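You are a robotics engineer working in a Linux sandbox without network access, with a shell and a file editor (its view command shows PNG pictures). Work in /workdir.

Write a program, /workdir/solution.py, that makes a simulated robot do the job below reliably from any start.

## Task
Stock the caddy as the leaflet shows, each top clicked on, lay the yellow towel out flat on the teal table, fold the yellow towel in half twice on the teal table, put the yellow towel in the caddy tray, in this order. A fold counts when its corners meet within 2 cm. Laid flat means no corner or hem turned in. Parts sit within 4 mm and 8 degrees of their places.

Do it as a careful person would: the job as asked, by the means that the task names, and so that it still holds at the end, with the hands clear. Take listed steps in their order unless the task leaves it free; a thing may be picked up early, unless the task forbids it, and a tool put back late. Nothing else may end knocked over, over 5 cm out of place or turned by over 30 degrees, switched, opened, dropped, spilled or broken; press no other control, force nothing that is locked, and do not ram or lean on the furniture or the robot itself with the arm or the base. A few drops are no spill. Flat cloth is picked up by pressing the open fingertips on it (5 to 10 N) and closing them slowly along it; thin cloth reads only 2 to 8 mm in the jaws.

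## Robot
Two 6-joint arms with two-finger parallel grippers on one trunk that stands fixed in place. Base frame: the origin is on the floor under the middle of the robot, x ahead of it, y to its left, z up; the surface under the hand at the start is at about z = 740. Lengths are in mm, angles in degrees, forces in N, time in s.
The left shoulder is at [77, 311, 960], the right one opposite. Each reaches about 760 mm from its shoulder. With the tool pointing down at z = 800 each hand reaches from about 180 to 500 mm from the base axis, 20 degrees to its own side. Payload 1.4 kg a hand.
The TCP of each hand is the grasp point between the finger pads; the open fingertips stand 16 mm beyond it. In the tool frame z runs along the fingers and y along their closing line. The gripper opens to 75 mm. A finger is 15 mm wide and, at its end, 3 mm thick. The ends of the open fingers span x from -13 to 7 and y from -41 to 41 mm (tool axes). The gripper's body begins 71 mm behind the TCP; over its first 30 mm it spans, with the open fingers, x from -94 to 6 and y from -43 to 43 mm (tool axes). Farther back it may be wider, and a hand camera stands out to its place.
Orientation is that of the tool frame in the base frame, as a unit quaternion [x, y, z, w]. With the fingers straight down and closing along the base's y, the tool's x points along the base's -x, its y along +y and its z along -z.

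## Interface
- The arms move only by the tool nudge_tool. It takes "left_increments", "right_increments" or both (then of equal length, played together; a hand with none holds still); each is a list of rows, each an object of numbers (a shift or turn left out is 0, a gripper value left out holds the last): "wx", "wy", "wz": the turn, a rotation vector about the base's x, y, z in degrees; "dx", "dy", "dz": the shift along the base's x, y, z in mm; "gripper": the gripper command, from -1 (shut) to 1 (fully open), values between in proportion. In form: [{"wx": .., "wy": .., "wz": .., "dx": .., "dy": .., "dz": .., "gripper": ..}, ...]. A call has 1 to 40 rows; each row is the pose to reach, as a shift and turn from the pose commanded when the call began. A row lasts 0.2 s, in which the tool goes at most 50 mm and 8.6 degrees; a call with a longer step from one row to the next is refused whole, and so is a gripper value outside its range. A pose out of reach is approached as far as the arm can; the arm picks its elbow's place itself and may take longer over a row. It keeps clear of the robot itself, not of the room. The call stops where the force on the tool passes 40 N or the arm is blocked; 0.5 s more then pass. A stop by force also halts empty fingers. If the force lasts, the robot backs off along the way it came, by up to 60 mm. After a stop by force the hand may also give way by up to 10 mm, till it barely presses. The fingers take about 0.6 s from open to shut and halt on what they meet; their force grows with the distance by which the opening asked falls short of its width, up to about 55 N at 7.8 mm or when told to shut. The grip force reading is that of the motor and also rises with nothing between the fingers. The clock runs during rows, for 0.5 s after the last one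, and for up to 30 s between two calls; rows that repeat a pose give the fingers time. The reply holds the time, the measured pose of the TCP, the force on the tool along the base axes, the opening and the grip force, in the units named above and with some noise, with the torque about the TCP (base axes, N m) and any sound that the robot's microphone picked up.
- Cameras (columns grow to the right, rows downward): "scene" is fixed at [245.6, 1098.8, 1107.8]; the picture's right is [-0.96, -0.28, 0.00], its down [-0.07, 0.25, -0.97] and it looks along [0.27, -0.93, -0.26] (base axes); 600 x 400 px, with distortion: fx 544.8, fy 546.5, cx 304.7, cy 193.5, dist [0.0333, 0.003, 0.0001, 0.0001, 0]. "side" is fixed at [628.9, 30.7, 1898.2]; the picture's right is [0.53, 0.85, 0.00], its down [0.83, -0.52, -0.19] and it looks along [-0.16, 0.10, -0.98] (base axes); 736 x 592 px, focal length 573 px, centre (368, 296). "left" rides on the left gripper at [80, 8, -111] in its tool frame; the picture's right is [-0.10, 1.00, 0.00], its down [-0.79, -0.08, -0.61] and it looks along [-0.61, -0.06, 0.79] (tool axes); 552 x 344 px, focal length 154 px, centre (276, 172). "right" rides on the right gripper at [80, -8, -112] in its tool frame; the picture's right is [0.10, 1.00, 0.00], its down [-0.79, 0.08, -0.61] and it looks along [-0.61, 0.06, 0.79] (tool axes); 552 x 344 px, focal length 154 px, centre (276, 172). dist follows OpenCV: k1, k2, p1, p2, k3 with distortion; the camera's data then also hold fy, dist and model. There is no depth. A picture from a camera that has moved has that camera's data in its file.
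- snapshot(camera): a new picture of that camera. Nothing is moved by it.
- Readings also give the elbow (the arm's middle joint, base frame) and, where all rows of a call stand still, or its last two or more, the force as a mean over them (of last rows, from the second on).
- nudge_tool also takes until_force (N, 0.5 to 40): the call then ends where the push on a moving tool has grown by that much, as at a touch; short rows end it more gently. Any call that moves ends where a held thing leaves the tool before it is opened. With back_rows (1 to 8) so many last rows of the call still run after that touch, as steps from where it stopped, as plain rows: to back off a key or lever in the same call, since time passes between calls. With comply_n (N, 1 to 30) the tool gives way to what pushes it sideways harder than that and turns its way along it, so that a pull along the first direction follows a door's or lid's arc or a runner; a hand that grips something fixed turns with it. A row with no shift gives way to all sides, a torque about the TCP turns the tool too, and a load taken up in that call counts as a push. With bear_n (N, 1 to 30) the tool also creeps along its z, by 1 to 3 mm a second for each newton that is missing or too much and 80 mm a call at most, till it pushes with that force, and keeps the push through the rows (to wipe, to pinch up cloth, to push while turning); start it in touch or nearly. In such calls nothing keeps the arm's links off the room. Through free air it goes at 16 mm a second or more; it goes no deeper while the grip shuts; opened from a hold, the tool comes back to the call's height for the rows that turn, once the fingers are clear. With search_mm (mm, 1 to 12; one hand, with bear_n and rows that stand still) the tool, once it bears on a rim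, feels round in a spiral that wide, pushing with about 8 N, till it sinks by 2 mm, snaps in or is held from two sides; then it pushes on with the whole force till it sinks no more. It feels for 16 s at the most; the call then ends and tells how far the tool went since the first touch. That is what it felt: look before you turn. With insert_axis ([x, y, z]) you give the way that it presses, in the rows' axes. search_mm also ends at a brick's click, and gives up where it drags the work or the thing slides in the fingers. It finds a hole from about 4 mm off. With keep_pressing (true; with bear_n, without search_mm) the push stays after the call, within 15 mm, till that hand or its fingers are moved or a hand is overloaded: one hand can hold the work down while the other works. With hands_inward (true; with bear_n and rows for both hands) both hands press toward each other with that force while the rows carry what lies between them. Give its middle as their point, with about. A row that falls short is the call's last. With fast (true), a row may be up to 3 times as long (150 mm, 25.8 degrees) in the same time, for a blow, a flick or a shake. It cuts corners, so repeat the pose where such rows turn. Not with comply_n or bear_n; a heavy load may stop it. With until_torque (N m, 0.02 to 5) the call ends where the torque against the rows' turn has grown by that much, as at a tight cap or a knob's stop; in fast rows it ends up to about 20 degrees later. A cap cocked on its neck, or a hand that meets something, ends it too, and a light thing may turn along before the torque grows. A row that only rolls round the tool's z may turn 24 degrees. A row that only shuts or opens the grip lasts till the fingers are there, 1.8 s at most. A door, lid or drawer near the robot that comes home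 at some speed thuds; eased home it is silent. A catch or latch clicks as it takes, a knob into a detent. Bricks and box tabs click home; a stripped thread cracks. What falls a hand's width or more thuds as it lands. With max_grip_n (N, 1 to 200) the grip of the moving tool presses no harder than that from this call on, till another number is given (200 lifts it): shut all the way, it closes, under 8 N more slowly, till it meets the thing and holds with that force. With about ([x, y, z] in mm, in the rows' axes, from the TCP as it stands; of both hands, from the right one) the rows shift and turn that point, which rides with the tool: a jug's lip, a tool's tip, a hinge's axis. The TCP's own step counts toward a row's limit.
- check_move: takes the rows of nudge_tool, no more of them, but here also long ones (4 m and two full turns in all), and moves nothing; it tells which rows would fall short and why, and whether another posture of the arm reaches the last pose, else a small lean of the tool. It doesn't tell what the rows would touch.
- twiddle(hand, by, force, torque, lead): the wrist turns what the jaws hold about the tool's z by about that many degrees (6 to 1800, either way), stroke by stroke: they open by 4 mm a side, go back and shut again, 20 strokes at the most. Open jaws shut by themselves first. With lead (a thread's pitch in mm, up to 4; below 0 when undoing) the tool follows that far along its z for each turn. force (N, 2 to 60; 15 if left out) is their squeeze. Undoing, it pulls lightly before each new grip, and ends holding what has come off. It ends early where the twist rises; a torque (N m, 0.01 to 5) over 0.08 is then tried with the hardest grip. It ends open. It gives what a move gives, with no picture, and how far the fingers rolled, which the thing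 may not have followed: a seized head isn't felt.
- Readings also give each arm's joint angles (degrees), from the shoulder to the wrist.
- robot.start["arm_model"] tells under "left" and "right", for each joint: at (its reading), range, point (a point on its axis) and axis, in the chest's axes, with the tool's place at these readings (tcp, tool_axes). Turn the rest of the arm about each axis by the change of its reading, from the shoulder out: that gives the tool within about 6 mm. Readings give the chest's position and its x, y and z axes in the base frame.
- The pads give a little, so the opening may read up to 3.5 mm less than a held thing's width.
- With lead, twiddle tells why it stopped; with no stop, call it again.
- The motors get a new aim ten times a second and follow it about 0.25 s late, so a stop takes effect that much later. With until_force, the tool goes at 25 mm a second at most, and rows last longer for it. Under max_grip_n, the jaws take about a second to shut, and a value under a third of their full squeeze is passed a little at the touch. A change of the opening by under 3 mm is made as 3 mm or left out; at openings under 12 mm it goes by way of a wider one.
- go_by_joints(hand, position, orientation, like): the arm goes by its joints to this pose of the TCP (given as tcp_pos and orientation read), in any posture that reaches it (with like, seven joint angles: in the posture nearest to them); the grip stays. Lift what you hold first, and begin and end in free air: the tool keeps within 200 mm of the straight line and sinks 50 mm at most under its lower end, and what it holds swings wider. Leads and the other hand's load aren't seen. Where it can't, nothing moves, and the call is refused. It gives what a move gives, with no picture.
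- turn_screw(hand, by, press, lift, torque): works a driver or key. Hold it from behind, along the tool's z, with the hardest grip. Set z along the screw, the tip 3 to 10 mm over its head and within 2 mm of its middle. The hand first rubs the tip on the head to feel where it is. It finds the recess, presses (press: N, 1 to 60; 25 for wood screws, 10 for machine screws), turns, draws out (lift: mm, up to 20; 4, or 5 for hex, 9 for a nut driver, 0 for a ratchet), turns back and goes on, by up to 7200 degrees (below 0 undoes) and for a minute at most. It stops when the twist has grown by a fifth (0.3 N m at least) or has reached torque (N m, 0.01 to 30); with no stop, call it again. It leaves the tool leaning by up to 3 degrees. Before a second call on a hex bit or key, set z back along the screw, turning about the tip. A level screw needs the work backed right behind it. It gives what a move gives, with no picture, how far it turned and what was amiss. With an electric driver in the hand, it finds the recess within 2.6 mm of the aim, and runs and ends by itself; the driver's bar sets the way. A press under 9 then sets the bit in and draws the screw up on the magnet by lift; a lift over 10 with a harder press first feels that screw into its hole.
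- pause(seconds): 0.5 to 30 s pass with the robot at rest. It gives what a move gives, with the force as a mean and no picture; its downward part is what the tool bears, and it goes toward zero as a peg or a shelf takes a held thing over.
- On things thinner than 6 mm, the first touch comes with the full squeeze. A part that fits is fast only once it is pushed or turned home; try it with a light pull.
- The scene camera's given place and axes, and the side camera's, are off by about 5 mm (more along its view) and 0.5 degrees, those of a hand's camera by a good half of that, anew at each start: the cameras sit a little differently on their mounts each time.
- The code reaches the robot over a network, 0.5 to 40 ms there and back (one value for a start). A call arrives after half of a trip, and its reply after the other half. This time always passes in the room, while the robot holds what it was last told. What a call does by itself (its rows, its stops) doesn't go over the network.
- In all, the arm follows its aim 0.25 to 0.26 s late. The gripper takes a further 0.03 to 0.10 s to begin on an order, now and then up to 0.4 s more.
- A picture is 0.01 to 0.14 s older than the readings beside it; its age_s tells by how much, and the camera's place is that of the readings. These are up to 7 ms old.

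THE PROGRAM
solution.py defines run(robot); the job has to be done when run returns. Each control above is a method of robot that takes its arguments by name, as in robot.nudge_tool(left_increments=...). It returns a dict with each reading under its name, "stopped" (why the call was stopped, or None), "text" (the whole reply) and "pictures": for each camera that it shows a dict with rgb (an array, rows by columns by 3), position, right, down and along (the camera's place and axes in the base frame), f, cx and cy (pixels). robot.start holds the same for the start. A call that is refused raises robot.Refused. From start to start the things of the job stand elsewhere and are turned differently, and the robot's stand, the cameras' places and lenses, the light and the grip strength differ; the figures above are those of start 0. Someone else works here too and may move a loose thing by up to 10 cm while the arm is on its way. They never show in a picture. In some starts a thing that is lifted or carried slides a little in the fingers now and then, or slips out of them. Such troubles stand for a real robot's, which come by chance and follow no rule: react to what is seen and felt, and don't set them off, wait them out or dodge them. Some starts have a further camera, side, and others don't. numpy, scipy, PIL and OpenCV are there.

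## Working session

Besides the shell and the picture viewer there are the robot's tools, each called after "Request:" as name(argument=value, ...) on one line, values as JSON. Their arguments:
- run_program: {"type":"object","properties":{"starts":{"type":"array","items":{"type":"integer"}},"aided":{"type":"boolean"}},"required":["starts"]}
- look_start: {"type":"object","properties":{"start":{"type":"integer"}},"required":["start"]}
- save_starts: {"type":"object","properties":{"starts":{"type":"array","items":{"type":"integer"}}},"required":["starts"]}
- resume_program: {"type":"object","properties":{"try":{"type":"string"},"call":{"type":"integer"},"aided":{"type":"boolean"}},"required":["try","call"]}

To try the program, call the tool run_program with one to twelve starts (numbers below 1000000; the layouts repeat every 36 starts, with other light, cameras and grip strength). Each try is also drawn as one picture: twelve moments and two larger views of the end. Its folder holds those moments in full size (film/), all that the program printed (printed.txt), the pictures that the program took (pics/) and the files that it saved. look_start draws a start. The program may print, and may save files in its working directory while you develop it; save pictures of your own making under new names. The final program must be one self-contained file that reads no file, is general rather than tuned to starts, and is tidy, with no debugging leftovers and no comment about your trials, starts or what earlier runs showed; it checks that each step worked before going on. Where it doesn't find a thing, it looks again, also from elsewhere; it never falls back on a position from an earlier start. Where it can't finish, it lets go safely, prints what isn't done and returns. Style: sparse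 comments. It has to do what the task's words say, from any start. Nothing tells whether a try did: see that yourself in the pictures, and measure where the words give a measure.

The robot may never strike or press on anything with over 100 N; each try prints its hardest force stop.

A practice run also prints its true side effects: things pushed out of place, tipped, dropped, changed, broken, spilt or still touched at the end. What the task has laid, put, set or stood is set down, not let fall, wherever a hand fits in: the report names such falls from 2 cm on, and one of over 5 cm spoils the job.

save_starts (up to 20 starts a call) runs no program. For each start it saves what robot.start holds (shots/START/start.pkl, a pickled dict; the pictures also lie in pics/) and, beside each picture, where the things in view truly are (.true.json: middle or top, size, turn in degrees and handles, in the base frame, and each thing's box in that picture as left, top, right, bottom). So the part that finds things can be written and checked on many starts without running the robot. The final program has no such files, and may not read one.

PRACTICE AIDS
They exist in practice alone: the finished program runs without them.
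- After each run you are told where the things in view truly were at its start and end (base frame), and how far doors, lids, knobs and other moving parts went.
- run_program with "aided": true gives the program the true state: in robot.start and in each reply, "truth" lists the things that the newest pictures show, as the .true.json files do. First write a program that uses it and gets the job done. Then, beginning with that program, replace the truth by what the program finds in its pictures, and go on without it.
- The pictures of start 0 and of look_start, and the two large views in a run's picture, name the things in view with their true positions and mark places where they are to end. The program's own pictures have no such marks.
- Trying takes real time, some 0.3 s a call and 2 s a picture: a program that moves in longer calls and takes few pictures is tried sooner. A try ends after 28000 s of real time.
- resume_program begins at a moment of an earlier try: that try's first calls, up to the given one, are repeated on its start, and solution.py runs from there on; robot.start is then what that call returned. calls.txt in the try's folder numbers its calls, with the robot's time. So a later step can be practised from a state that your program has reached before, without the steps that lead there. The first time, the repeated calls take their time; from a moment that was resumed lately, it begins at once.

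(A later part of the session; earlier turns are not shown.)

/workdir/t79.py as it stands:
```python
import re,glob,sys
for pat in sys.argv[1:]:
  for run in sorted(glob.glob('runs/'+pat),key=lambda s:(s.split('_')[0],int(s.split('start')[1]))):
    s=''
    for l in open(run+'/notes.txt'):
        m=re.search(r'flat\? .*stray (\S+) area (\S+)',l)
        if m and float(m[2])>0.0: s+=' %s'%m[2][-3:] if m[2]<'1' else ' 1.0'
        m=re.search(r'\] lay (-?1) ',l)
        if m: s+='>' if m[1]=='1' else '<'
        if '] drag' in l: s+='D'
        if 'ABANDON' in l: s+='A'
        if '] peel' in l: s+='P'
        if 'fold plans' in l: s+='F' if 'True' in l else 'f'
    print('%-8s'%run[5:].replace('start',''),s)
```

Request:
run_program(starts=[326,328,336,337,339,340,342,344,346,351,352,357], aided=true)

```text
start 326: the program ran to its end; ended at 621 s after 357 calls; force stops 0; side effects: none; picture: runs/040_start326/film.png
truly, at the start (base frame, mm): wax tin middle [636.0, -157.0, 760.0], turned -37.0 degrees; wax applicator middle [383.0, -191.0, 759.0], turned 64.0 degrees; polish bottle middle [556.0, 4.0, 789.0], turned -73.0 degrees; wax tin lid middle [475.0, -114.0, 746.0], turned 28.0 degrees; polish cap middle [345.0, -83.0, 750.0], turned -77.0 degrees; applicator grip middle [573.0, -86.0, 754.0], turned -3.0 degrees; yellow towel middle [450.0, -425.0, 761.0], its own corners [[450.0, -418.0, 742.0], [383.0, -529.0, 764.0], [519.0, -501.0, 770.0], [494.0, -282.0, 743.0]], 34% lying open; teal table top [541.0, -150.0, 740.0], turned -90.0 degrees; caddy tray top [370.0, 190.0, 748.0], turned -90.0 degrees; waxing caddy middle [370.0, 155.0, 755.0], turned -90.0 degrees
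truly, at the end (base frame, mm): wax tin middle [298.0, 43.0, 768.0], turned 42.0 degrees; wax applicator middle [370.0, 43.0, 767.0], turned 79.0 degrees; polish bottle middle [442.0, 42.0, 797.0], turned -77.0 degrees; wax tin lid middle [298.0, 43.0, 784.0], turned -50.0 degrees; polish cap middle [442.0, 42.0, 842.0], turned -58.0 degrees; applicator grip middle [370.0, 43.0, 790.0], turned 69.0 degrees; yellow towel middle [356.0, 179.0, 765.0], its own corners [[287.0, 260.0, 751.0], [290.0, 263.0, 772.0], [296.0, 271.0, 762.0], [290.0, 270.0, 754.0]], 23% lying open; teal table top [541.0, -150.0, 740.0], turned -90.0 degrees; caddy tray top [370.0, 190.0, 748.0], turned -90.0 degrees; waxing caddy middle [370.0, 155.0, 755.0], turned -90.0 degrees

start 328: the program ran to its end; ended at 564 s after 345 calls; force stops 0; side effects: none; picture: runs/040_start328/film.png
truly, at the start (base frame, mm): wax tin middle [393.0, -69.0, 760.0], turned 145.0 degrees; wax applicator middle [433.0, 62.0, 759.0], turned 13.0 degrees; polish bottle middle [515.0, 85.0, 789.0], turned -35.0 degrees; wax tin lid middle [542.0, -6.0, 746.0], turned -95.0 degrees; polish cap middle [662.0, -65.0, 750.0], turned 154.0 degrees; applicator grip middle [641.0, 38.0, 754.0], turned -167.0 degrees; yellow towel middle [506.0, -260.0, 758.0], its own corners [[504.0, -253.0, 743.0], [470.0, -412.0, 743.0], [637.0, -327.0, 743.0], [534.0, -105.0, 743.0]], 39% lying open; teal table top [641.0, 0.0, 740.0], turned -90.0 degrees; caddy tray top [470.0, 340.0, 748.0], turned -90.0 degrees; waxing caddy middle [470.0, 305.0, 755.0], turned -90.0 degrees
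truly, at the end (base frame, mm): wax tin middle [397.0, 192.0, 768.0], turned 146.0 degrees; wax applicator middle [470.0, 191.0, 767.0], turned 48.0 degrees; polish bottle middle [541.0, 192.0, 797.0], turned -21.0 degrees; wax tin lid middle [397.0, 192.0, 784.0], turned -124.0 degrees; polish cap middle [541.0, 192.0, 842.0], turned -148.0 degrees; applicator grip middle [470.0, 191.0, 790.0], turned -159.0 degrees; yellow towel middle [453.0, 331.0, 764.0], its own corners [[400.0, 429.0, 761.0], [391.0, 419.0, 768.0], [391.0, 416.0, 751.0], [397.0, 428.0, 755.0]], 24% lying open; teal table top [641.0, 0.0, 740.0], turned -90.0 degrees; caddy tray top [470.0, 340.0, 748.0], turned -90.0 degrees; waxing caddy middle [470.0, 305.0, 755.0], turned -90.0 degrees

start 336: the program ran to its end; ended at 564 s after 342 calls; force stops 0; side effects: none; picture: runs/040_start336/film.png
truly, at the start (base frame, mm): wax tin middle [594.0, 8.0, 760.0], turned -84.0 degrees; wax applicator middle [352.0, -172.0, 759.0], turned -154.0 degrees; polish bottle middle [493.0, -17.0, 789.0], turned 85.0 degrees; wax tin lid middle [580.0, -131.0, 746.0], turned 56.0 degrees; polish cap middle [282.0, -22.0, 750.0], turned -132.0 degrees; applicator grip middle [260.0, -243.0, 754.0], turned -145.0 degrees; yellow towel middle [386.0, -383.0, 762.0], its own corners [[391.0, -399.0, 743.0], [282.0, -458.0, 751.0], [387.0, -489.0, 755.0], [499.0, -285.0, 743.0]], 31% lying open; teal table top [541.0, -100.0, 740.0], turned -90.0 degrees; caddy tray top [370.0, 240.0, 748.0], turned -90.0 degrees; waxing caddy middle [370.0, 205.0, 755.0], turned -90.0 degrees
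truly, at the end (base frame, mm): wax tin middle [299.0, 91.0, 768.0], turned -60.0 degrees; wax applicator middle [371.0, 92.0, 767.0], turned -129.0 degrees; polish bottle middle [443.0, 92.0, 797.0], turned 93.0 degrees; wax tin lid middle [299.0, 91.0, 784.0], turned 17.0 degrees; polish cap middle [443.0, 92.0, 842.0], turned -105.0 degrees; applicator grip middle [371.0, 92.0, 790.0], turned -109.0 degrees; yellow towel middle [352.0, 231.0, 765.0], its own corners [[289.0, 316.0, 751.0], [287.0, 312.0, 773.0], [297.0, 325.0, 761.0], [290.0, 321.0, 756.0]], 22% lying open; teal table top [541.0, -100.0, 740.0], turned -90.0 degrees; caddy tray top [370.0, 240.0, 748.0], turned -90.0 degrees; waxing caddy middle [370.0, 205.0, 755.0], turned -90.0 degrees; leaflet middle [674.0, 308.0, 873.0], turned -82.0 degrees

start 337: the program ran to its end; ended at 493 s after 327 calls; force stops 0; side effects: none; picture: runs/040_start337/film.png
truly, at the start (base frame, mm): wax tin middle [335.0, -140.0, 760.0], turned -82.0 degrees; wax applicator middle [399.0, -56.0, 759.0], turned 151.0 degrees; polish bottle middle [533.0, 64.0, 789.0], turned 152.0 degrees; wax tin lid middle [230.0, -164.0, 746.0], turned -88.0 degrees; polish cap middle [348.0, 12.0, 750.0], turned -69.0 degrees; applicator grip middle [198.0, 9.0, 754.0], turned 105.0 degrees; yellow towel middle [349.0, -399.0, 760.0], its own corners [[350.0, -399.0, 742.0], [284.0, -537.0, 743.0], [421.0, -486.0, 743.0], [407.0, -257.0, 743.0]], 35% lying open; teal table top [491.0, -100.0, 740.0], turned -90.0 degrees; caddy tray top [320.0, 240.0, 748.0], turned -90.0 degrees; waxing caddy middle [320.0, 205.0, 755.0], turned -90.0 degrees; leaflet middle [606.0, 338.0, 873.0], turned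 -83.0 degrees
truly, at the end (base frame, mm): wax tin middle [249.0, 93.0, 768.0], turned -102.0 degrees; wax applicator middle [319.0, 92.0, 767.0], turned 172.0 degrees; polish bottle middle [392.0, 92.0, 797.0], turned 147.0 degrees; wax tin lid middle [249.0, 93.0, 784.0], turned -107.0 degrees; polish cap middle [392.0, 92.0, 842.0], turned -56.0 degrees; applicator grip middle [319.0, 92.0, 790.0], turned 100.0 degrees; yellow towel middle [302.0, 234.0, 763.0], its own corners [[234.0, 315.0, 769.0], [237.0, 329.0, 757.0], [240.0, 325.0, 753.0], [239.0, 317.0, 751.0]], 24% lying open; teal table top [491.0, -100.0, 740.0], turned -90.0 degrees; caddy tray top [320.0, 240.0, 748.0], turned -90.0 degrees; waxing caddy middle [320.0, 205.0, 755.0], turned -90.0 degrees; leaflet middle [606.0, 338.0, 873.0], turned -83.0 degrees

start 339: the program ran to its end; ended at 611 s after 361 calls; force stops 0; side effects: none; picture: runs/040_start339/film.png
truly, at the start (base frame, mm): wax tin middle [472.0, -56.0, 760.0], turned 91.0 degrees; wax applicator middle [279.0, -165.0, 759.0], turned 37.0 degrees; polish bottle middle [356.0, -88.0, 789.0], turned 84.0 degrees; wax tin lid middle [443.0, -169.0, 746.0], turned 59.0 degrees; polish cap middle [534.0, -95.0, 750.0], turned 118.0 degrees; applicator grip middle [206.0, -72.0, 754.0], turned 10.0 degrees; yellow towel middle [350.0, -427.0, 763.0], its own corners [[351.0, -413.0, 743.0], [307.0, -553.0, 746.0], [431.0, -504.0, 765.0], [407.0, -286.0, 743.0]], 32% lying open; teal table top [491.0, -150.0, 740.0], turned -90.0 degrees; caddy tray top [320.0, 190.0, 748.0], turned -90.0 degrees; waxing caddy middle [320.0, 155.0, 755.0], turned -90.0 degrees; leaflet middle [624.0, 262.0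, 873.0], turned -92.0 degrees
truly, at the end (base frame, mm): wax tin middle [249.0, 43.0, 768.0], turned 33.0 degrees; wax applicator middle [320.0, 43.0, 767.0], turned 73.0 degrees; polish bottle middle [392.0, 42.0, 797.0], turned 103.0 degrees; wax tin lid middle [249.0, 43.0, 784.0], turned 64.0 degrees; polish cap middle [392.0, 42.0, 842.0], turned 179.0 degrees; applicator grip middle [320.0, 43.0, 790.0], turned 21.0 degrees; yellow towel middle [304.0, 184.0, 765.0], its own corners [[248.0, 277.0, 751.0], [237.0, 277.0, 754.0], [235.0, 267.0, 772.0], [254.0, 265.0, 751.0]], 24% lying open; teal table top [491.0, -150.0, 740.0], turned -90.0 degrees; caddy tray top [320.0, 190.0, 748.0], turned -90.0 degrees; waxing caddy middle [320.0, 155.0, 755.0], turned -90.0 degrees; leaflet middle [624.0, 262.0, 873.0], turned -92.0 degrees

start 340: the program ran to its end; ended at 557 s after 330 calls; force stops 0; side effects: none; picture: runs/040_start340/film.png
truly, at the start (base frame, mm): wax tin middle [250.0, -3.0, 760.0], turned -15.0 degrees; wax applicator middle [536.0, 22.0, 759.0], turned 10.0 degrees; polish bottle middle [507.0, -91.0, 789.0], turned -9.0 degrees; wax tin lid middle [386.0, -23.0, 746.0], turned -75.0 degrees; polish cap middle [291.0, -226.0, 750.0], turned 19.0 degrees; applicator grip middle [233.0, -165.0, 754.0], turned 144.0 degrees; yellow towel middle [318.0, -357.0, 762.0], its own corners [[331.0, -357.0, 743.0], [188.0, -435.0, 747.0], [326.0, -441.0, 777.0], [425.0, -268.0, 743.0]], 31% lying open; teal table top [491.0, -50.0, 740.0], turned -90.0 degrees; caddy tray top [320.0, 290.0, 748.0], turned -90.0 degrees; waxing caddy middle [320.0, 255.0, 755.0], turned -90.0 degrees; leaflet middle [604.0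, 335.0, 873.0], turned -95.0 degrees
truly, at the end (base frame, mm): wax tin middle [248.0, 143.0, 768.0], turned -28.0 degrees; wax applicator middle [320.0, 143.0, 767.0], turned -6.0 degrees; polish bottle middle [392.0, 142.0, 797.0], turned 40.0 degrees; wax tin lid middle [248.0, 143.0, 784.0], turned -116.0 degrees; polish cap middle [392.0, 142.0, 842.0], turned 59.0 degrees; applicator grip middle [320.0, 143.0, 790.0], turned 113.0 degrees; yellow towel middle [302.0, 283.0, 763.0], its own corners [[235.0, 370.0, 772.0], [241.0, 376.0, 757.0], [245.0, 375.0, 752.0], [236.0, 365.0, 751.0]], 24% lying open; teal table top [491.0, -50.0, 740.0], turned -90.0 degrees; caddy tray top [320.0, 290.0, 748.0], turned -90.0 degrees; waxing caddy middle [320.0, 255.0, 755.0], turned -90.0 degrees; leaflet middle [604.0, 335.0, 873.0], turned -95.0 degrees

start 342: the program ran to its end; ended at 487 s after 314 calls; force stops 0; side effects: none; picture: runs/040_start342/film.png
truly, at the start (base frame, mm): wax tin middle [435.0, 205.0, 760.0], turned -82.0 degrees; wax applicator middle [298.0, 147.0, 759.0], turned 13.0 degrees; polish bottle middle [538.0, 116.0, 789.0], turned 142.0 degrees; wax tin lid middle [652.0, 163.0, 746.0], turned 30.0 degrees; polish cap middle [451.0, 68.0, 750.0], turned -2.0 degrees; applicator grip middle [426.0, 126.0, 754.0], turned 81.0 degrees; yellow towel middle [474.0, -172.0, 759.0], its own corners [[467.0, -170.0, 742.0], [414.0, -322.0, 743.0], [565.0, -241.0, 748.0], [512.0, -24.0, 743.0]], 39% lying open; teal table top [591.0, 100.0, 740.0], turned -90.0 degrees; caddy tray top [420.0, 440.0, 748.0], turned -90.0 degrees; waxing caddy middle [420.0, 405.0, 755.0], turned -90.0 degrees
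truly, at the end (base frame, mm): wax tin middle [347.0, 293.0, 768.0], turned -99.0 degrees; wax applicator middle [420.0, 292.0, 767.0], turned 45.0 degrees; polish bottle middle [493.0, 292.0, 797.0], turned 163.0 degrees; wax tin lid middle [347.0, 293.0, 784.0], turned 102.0 degrees; polish cap middle [493.0, 292.0, 842.0], turned -8.0 degrees; applicator grip middle [420.0, 292.0, 790.0], turned 106.0 degrees; yellow towel middle [408.0, 430.0, 764.0], its own corners [[341.0, 523.0, 762.0], [340.0, 510.0, 770.0], [344.0, 515.0, 751.0], [339.0, 521.0, 757.0]], 23% lying open; teal table top [591.0, 100.0, 740.0], turned -90.0 degrees; caddy tray top [420.0, 440.0, 748.0], turned -90.0 degrees; waxing caddy middle [420.0, 405.0, 755.0], turned -90.0 degrees

start 344: the program ran to its end; ended at 446 s after 281 calls; force stops 0; side effects: none; picture: runs/040_start344/film.png
truly, at the start (base frame, mm): wax tin middle [328.0, 26.0, 760.0], turned 177.0 degrees; wax applicator middle [302.0, 205.0, 759.0], turned 66.0 degrees; polish bottle middle [553.0, 177.0, 789.0], turned 121.0 degrees; wax tin lid middle [537.0, 57.0, 746.0], turned 73.0 degrees; polish cap middle [436.0, 199.0, 750.0], turned -67.0 degrees; applicator grip middle [382.0, 94.0, 754.0], turned -108.0 degrees; yellow towel middle [372.0, -170.0, 762.0], its own corners [[376.0, -167.0, 743.0], [265.0, -285.0, 747.0], [395.0, -251.0, 784.0], [464.0, -52.0, 743.0]], 31% lying open; teal table top [491.0, 100.0, 740.0], turned -90.0 degrees; caddy tray top [320.0, 440.0, 748.0], turned -90.0 degrees; waxing caddy middle [320.0, 405.0, 755.0], turned -90.0 degrees; leaflet middle [610.0, 483.0, 873.0], turned -100.0 degrees
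truly, at the end (base frame, mm): wax tin middle [248.0, 293.0, 768.0], turned 145.0 degrees; wax applicator middle [320.0, 291.0, 767.0], turned 85.0 degrees; polish bottle middle [391.0, 292.0, 797.0], turned 133.0 degrees; wax tin lid middle [248.0, 293.0, 784.0], turned 9.0 degrees; polish cap middle [391.0, 292.0, 842.0], turned -53.0 degrees; applicator grip middle [320.0, 291.0, 790.0], turned -137.0 degrees; yellow towel middle [308.0, 433.0, 764.0], its own corners [[228.0, 502.0, 773.0], [238.0, 522.0, 755.0], [235.0, 512.0, 754.0], [243.0, 517.0, 751.0]], 24% lying open; teal table top [491.0, 100.0, 740.0], turned -90.0 degrees; caddy tray top [320.0, 440.0, 748.0], turned -90.0 degrees; waxing caddy middle [320.0, 405.0, 755.0], turned -90.0 degrees; leaflet middle [610.0, 483.0, 873.0], turned -100.0 degrees

start 346: the program ran to its end; ended at 1012 s after 576 calls; force stops 0; side effects: none; picture: runs/040_start346/film.png
truly, at the start (base frame, mm): wax tin middle [407.0, -58.0, 760.0], turned 60.0 degrees; wax applicator middle [583.0, -83.0, 759.0], turned -60.0 degrees; polish bottle middle [314.0, -51.0, 789.0], turned -20.0 degrees; wax tin lid middle [593.0, -193.0, 746.0], turned -128.0 degrees; polish cap middle [310.0, -177.0, 750.0], turned -24.0 degrees; applicator grip middle [337.0, -277.0, 754.0], turned -151.0 degrees; yellow towel middle [380.0, -392.0, 763.0], its own corners [[392.0, -392.0, 743.0], [316.0, -500.0, 750.0], [433.0, -476.0, 764.0], [470.0, -283.0, 743.0]], 28% lying open; teal table top [591.0, -150.0, 740.0], turned -90.0 degrees; caddy tray top [420.0, 190.0, 748.0], turned -90.0 degrees; waxing caddy middle [420.0, 155.0, 755.0], turned -90.0 degrees
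truly, at the end (base frame, mm): wax tin middle [349.0, 42.0, 768.0], turned 63.0 degrees; wax applicator middle [419.0, 42.0, 767.0], turned -4.0 degrees; polish bottle middle [492.0, 43.0, 797.0], turned 4.0 degrees; wax tin lid middle [349.0, 42.0, 784.0], turned -157.0 degrees; polish cap middle [492.0, 43.0, 842.0], turned 7.0 degrees; applicator grip middle [419.0, 42.0, 790.0], turned -77.0 degrees; yellow towel middle [406.0, 181.0, 765.0], its own corners [[347.0, 272.0, 762.0], [337.0, 271.0, 759.0], [339.0, 264.0, 751.0], [346.0, 268.0, 775.0]], 22% lying open; teal table top [591.0, -150.0, 740.0], turned -90.0 degrees; caddy tray top [420.0, 190.0, 748.0], turned -90.0 degrees; waxing caddy middle [420.0, 155.0, 755.0], turned -90.0 degrees

start 351: the program ran to its end; ended at 596 s after 342 calls; force stops 0; side effects: none; picture: runs/040_start351/film.png
truly, at the start (base frame, mm): wax tin middle [556.0, 148.0, 760.0], turned -15.0 degrees; wax applicator middle [419.0, -24.0, 759.0], turned -154.0 degrees; polish bottle middle [722.0, 79.0, 789.0], turned -124.0 degrees; wax tin lid middle [589.0, 34.0, 746.0], turned -99.0 degrees; polish cap middle [365.0, 111.0, 750.0], turned 121.0 degrees; applicator grip middle [450.0, 58.0, 754.0], turned -23.0 degrees; yellow towel middle [555.0, -204.0, 761.0], its own corners [[564.0, -210.0, 743.0], [430.0, -293.0, 753.0], [583.0, -289.0, 780.0], [653.0, -107.0, 743.0]], 31% lying open; teal table top [641.0, 50.0, 740.0], turned -90.0 degrees; caddy tray top [470.0, 390.0, 748.0], turned -90.0 degrees; waxing caddy middle [470.0, 355.0, 755.0], turned -90.0 degrees
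truly, at the end (base frame, mm): wax tin middle [398.0, 242.0, 768.0], turned -22.0 degrees; wax applicator middle [471.0, 242.0, 767.0], turned -122.0 degrees; polish bottle middle [542.0, 243.0, 797.0], turned -126.0 degrees; wax tin lid middle [398.0, 242.0, 784.0], turned -22.0 degrees; polish cap middle [542.0, 243.0, 842.0], turned 145.0 degrees; applicator grip middle [471.0, 242.0, 790.0], turned 1.0 degrees; yellow towel middle [456.0, 382.0, 764.0], its own corners [[401.0, 467.0, 751.0], [396.0, 470.0, 772.0], [399.0, 479.0, 763.0], [395.0, 477.0, 757.0]], 23% lying open; teal table top [641.0, 50.0, 740.0], turned -90.0 degrees; caddy tray top [470.0, 390.0, 748.0], turned -90.0 degrees; waxing caddy middle [470.0, 355.0, 755.0], turned -90.0 degrees

start 352: the program ran to its end; ended at 260 s after 171 calls; force stops 0; side effects: none; picture: runs/040_start352/film.png
truly, at the start (base frame, mm): wax tin middle [520.0, 41.0, 760.0], turned -135.0 degrees; wax applicator middle [696.0, 160.0, 759.0], turned 65.0 degrees; polish bottle middle [519.0, 116.0, 789.0], turned -3.0 degrees; wax tin lid middle [645.0, 68.0, 746.0], turned 35.0 degrees; polish cap middle [353.0, 130.0, 750.0], turned -150.0 degrees; applicator grip middle [417.0, 77.0, 754.0], turned -79.0 degrees; yellow towel middle [548.0, -212.0, 762.0], its own corners [[556.0, -207.0, 743.0], [444.0, -322.0, 751.0], [592.0, -291.0, 788.0], [632.0, -101.0, 743.0]], 30% lying open; teal table top [641.0, 50.0, 740.0], turned -90.0 degrees; caddy tray top [470.0, 390.0, 748.0], turned -90.0 degrees; waxing caddy middle [470.0, 355.0, 755.0], turned -90.0 degrees
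truly, at the end (base frame, mm): wax tin middle [520.0, 41.0, 760.0], turned -135.0 degrees; wax applicator middle [696.0, 160.0, 759.0], turned 65.0 degrees; polish bottle middle [357.0, -46.0, 789.0], turned -62.0 degrees; wax tin lid middle [645.0, 68.0, 746.0], turned 35.0 degrees; polish cap middle [353.0, 130.0, 750.0], turned -150.0 degrees; applicator grip middle [417.0, 77.0, 754.0], turned -79.0 degrees; yellow towel middle [548.0, -212.0, 762.0], its own corners [[556.0, -207.0, 743.0], [444.0, -322.0, 751.0], [592.0, -291.0, 788.0], [632.0, -101.0, 743.0]], 30% lying open; teal table top [641.0, 50.0, 740.0], turned -90.0 degrees; caddy tray top [470.0, 390.0, 748.0], turned -90.0 degrees; waxing caddy middle [470.0, 355.0, 755.0], turned -90.0 degrees
Not done: stock the caddy; lay the towel flat, fold it twice and put it in the tray (the bottle is not in its place).

start 357: the program ran to its end; ended at 788 s after 450 calls; force stops 0; side effects: none; picture: runs/040_start357/film.png
truly, at the start (base frame, mm): wax tin middle [313.0, -196.0, 760.0], turned -124.0 degrees; wax applicator middle [382.0, 8.0, 759.0], turned 13.0 degrees; polish bottle middle [637.0, -39.0, 789.0], turned 74.0 degrees; wax tin lid middle [530.0, -22.0, 746.0], turned 145.0 degrees; polish cap middle [412.0, -78.0, 750.0], turned 92.0 degrees; applicator grip middle [581.0, -192.0, 754.0], turned 132.0 degrees; yellow towel middle [387.0, -390.0, 764.0], its own corners [[395.0, -380.0, 743.0], [287.0, -489.0, 743.0], [416.0, -470.0, 776.0], [474.0, -279.0, 743.0]], 28% lying open; teal table top [591.0, -100.0, 740.0], turned -90.0 degrees; caddy tray top [420.0, 240.0, 748.0], turned -90.0 degrees; waxing caddy middle [420.0, 205.0, 755.0],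 turned -90.0 degrees
truly, at the end (base frame, mm): wax tin middle [347.0, 92.0, 768.0], turned -98.0 degrees; wax applicator middle [419.0, 92.0, 767.0], turned 55.0 degrees; polish bottle middle [492.0, 92.0, 797.0], turned 126.0 degrees; wax tin lid middle [347.0, 92.0, 784.0], turned 99.0 degrees; polish cap middle [492.0, 92.0, 842.0], turned 116.0 degrees; applicator grip middle [419.0, 92.0, 790.0], turned -161.0 degrees; yellow towel middle [397.0, 230.0, 764.0], its own corners [[341.0, 317.0, 751.0], [340.0, 317.0, 779.0], [347.0, 324.0, 766.0], [343.0, 332.0, 752.0]], 23% lying open; teal table top [591.0, -100.0, 740.0], turned -90.0 degrees; caddy tray top [420.0, 240.0, 748.0], turned -90.0 degrees; waxing caddy middle [420.0, 205.0, 755.0], turned -90.0 degrees
```

```bash
cd /workdir; python3 fs.py '040*'; python3 t77.py '040*'; python3 t79.py '040*'
```

```text
040_326       half L   4   2 R  -5  12 | aside L   4   1 R  -5   9 | aside L   4   1 R   1   8 | qu    3   1,   9   4,   5  -4 z26 S  9 | end    3  10,   9  11,   3   3 z32 S 14 |
040_328       half L   4   5 R   0  10 | aside L   6   2 R  -3   9 | qu    5   2,   5   3,  -1  -6 z21 S 10 | end    6  12,   9  13,   0   3 z28 S 15 |
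040_336       half L  -3   1 R   6   2 | aside L  -3   2 R   5   2 | qu   -2   0,   7   5,   0  -9 z26 S 15 | end    1   5,   8   9,  -2  -4 z33 S 16 |
040_337       half L   0  -1 R  -5   9 | aside L   0  -2 R  -4   6 | qu    0  -2,  -2   2,   1 -10 z24 S 12 | end    1   8,  -2  12,  -5  -2 z29 S 14 |
040_339       half L  -1  -1 R  -6  12 | aside L   0  -1 R  -5  10 | qu    0  -1,  -6  -1,  -1  -8 z25 S  8 | qu   -4  10, -13  10, -10   2 z26 S 16 | end   -6  12, -17  12, -19   2 z32 S 20 |
040_340       half L   8   5 R   2  16 | aside L   8   5 R   0  15 | qu    7   5,   9   4,   6  -3 z28 S  9 | end    9  10,   5  11,  -1   5 z32 S 13 |
040_342       half L   2  -9 R  -3   4 | aside L   1 -10 R  -3   0 | qu   -3  -7,   1  -4,   6 -17 z23 S 18 | end   -5   6,  -3   8,  -4  -5 z30 S 13 |
040_344       half L  -4  -3 R   2   0 | aside L  -3  -4 R   3   0 | qu   -4  -6,   1   5,  -4 -12 z25 S 17 | end   -8  -5,  -5   5, -15 -15 z33 S 22 |
040_346       half L  28  -1 R  81  14 | aside L  -2   1 R   5  -3 | qu   52-278,  53  31,  78 -23 z3 S309 | aside L-321 -26 R-179 -43 | aside L  88 203 R-255 127 | aside L -13 178 R-230  40 | aside L  14 177 R-205  75 | aside L 104 250 R-167 253 | aside L  52 259 R-167 266 | aside L  11 328 R   6 324 |
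    half L  -2   0 R  -1   7 | aside L   0   0 R  -3   7 | qu   -1   0,   8   3,   8  -2 z28 S  9 | end   -2   7,   8   8,   7   4 z35 S 11 |
040_351       half L  -7   0 R  -5  11 | aside L  -7   0 R  -6   7 | qu   -7   1,  -1   6,  -1  -1 z27 S  7 | end   -6  10,  -2  12,  -5   3 z32 S 12 |
040_352      
040_357       half L  -5   6 R -21  18 | aside L  -4   7 R -23  15 | qu   -3   7,  -2  -1,  15   8 z24 S 19 | qu  133  14, -29 -36,  60-253 z3 S276 | aside L  12 328 R  11 324 |
    half L  -3   9 R   5  14 | aside L  -2   7 R   3  13 | qu   -2   6,   5  -2,   1  -7 z32 S 13 | end    2  15,   6   7,  -1   0 z39 S 15 |
half 13 median [-1.  0. -1. 11.] std [ 9.  4. 23.  5.]
aside 22 median [ 0.  2. -4. 10.] std [ 75. 120.  91. 112.]
qu 13 median [-2.  1.  1.  3.  1. -6.] std [4. 5. 6. 4. 6. 6.]
end 11 median [ 1. 10.  5. 11. -2.  2.] std [5. 5. 8. 2. 7. 6.]
040_326  t10 b55 x343 y-hem  -5  -4  -1  -9 z 3  9 16 26 w 11.0 [ 3.2 -1.8  5.3] F 5.6 11.0 z 8 16 28 52 10.4 10.2 S 14
040_328  t10 b55 x362 y-hem  -4  -2 -10  -1 z 3 15 21 22 w 10.8 [ 3.6 -0.0  6.4] F 4.6 10.5 z 8 15 47 27 10.2 10.0 S 15
040_336  t10 b55 x346 y-hem -10 -10  -5 -19 z 3 12 19 26 w 10.8 [ 3.1 -1.3  5.4] F 5.7 10.8 z 8 11 25 49 10.4 10.2 S 16
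040_337  t10 b55 x327 y-hem  -5  -7  -3 -15 z 4 10 15 24 w 10.5 [ 1.9 -2.9  6.3] F 5.3 10.5 z 7 14 23 50 10.2 10.0 S 14
040_339  t10 b55 x302 y-hem  -2  -3  -3 -10 z 3 11 19 25 w  9.4 [ 1.4 -2.4  7.1] F 2.1  9.0 z 9 21 22 54
040_339  t 5 b55 x301 y-hem -15  -5  -5 -13 z 3  6 14 26 w 10.5 [ 1.1 -1.9  6.3] F 5.9 10.5 z 7  8 16 53 10.1  9.9 S 20
040_340  t10 b55 x323 y-hem -10  -5  -6 -13 z 3  8 14 28 w 11.0 [ 3.4 -1.4  4.2] F 3.3 11.0 z10 21 30 54 10.1  9.9 S 13
040_342  t10 b55 x348 y-hem  -2  -9  -6 -19 z 6 13 17 23 w 12.0 [ 2.9  0.7  4.2] F 4.0 12.0 z 5 16 30 43 11.5 11.5 S 13
040_344  t10 b55 x350 y-hem  -6 -12  -1 -18 z 4  9 10 25 w 10.3 [ 4.4 -2.4  7.8] F 5.1 10.3 z 3 13 22 51  9.5  9.1 S 22
040_346  t10 b55 x347 y-hem  -8  -8  -5 -10 z 3 14 16 28 w 10.5 [ 4.2  1.6  3.8] F 5.3 10.5 z 7 22 27 53 10.2  9.9 S 11
040_351  t10 b55 x339 y-hem  -9  -8  -3 -10 z 3 15 24 27 w 10.8 [ 5.2 -0.1  6.6] F 4.6 10.8 z 9 20 33 56 10.3 10.0 S 12
040_357  t16 b55 x356 y-hem  -7  -1  -9 -14 z 3 13 22 32 w 10.6 [ 5.3 -0.5  5.8] F 4.6 10.6 z 8  9 43 54  9.9  9.9 S 15
040_326   .34D .65> .90< 1.0F .51 .50 .50 .27
040_328   .38< .49> 1.0F .51 .51 .27
040_336   .29D .66> .97< .99F .50 .49 .26
040_337   .34< .49> .99F .51 .50 .26
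040_339   .32< .52> .99F .51 .51 .26 .25
040_340   .30D .77< .78> 1.0F .51 .50 .27
040_342   .39< .51> 1.0F .51 .51 .26
040_344   .30< .49> .98F .50 .51 .26
040_346   .27> .73< .99F .51PP> .50P .37< .84< .44D .56D .56< .59D .71> .99F .52 .50 .26
040_351   .30D .57D .56> .96< 1.0F .52 .50 .27
040_352  
040_357   .27< .53> .99F .52 .51 .26P .40< 1.0F .52 .50 .27
```

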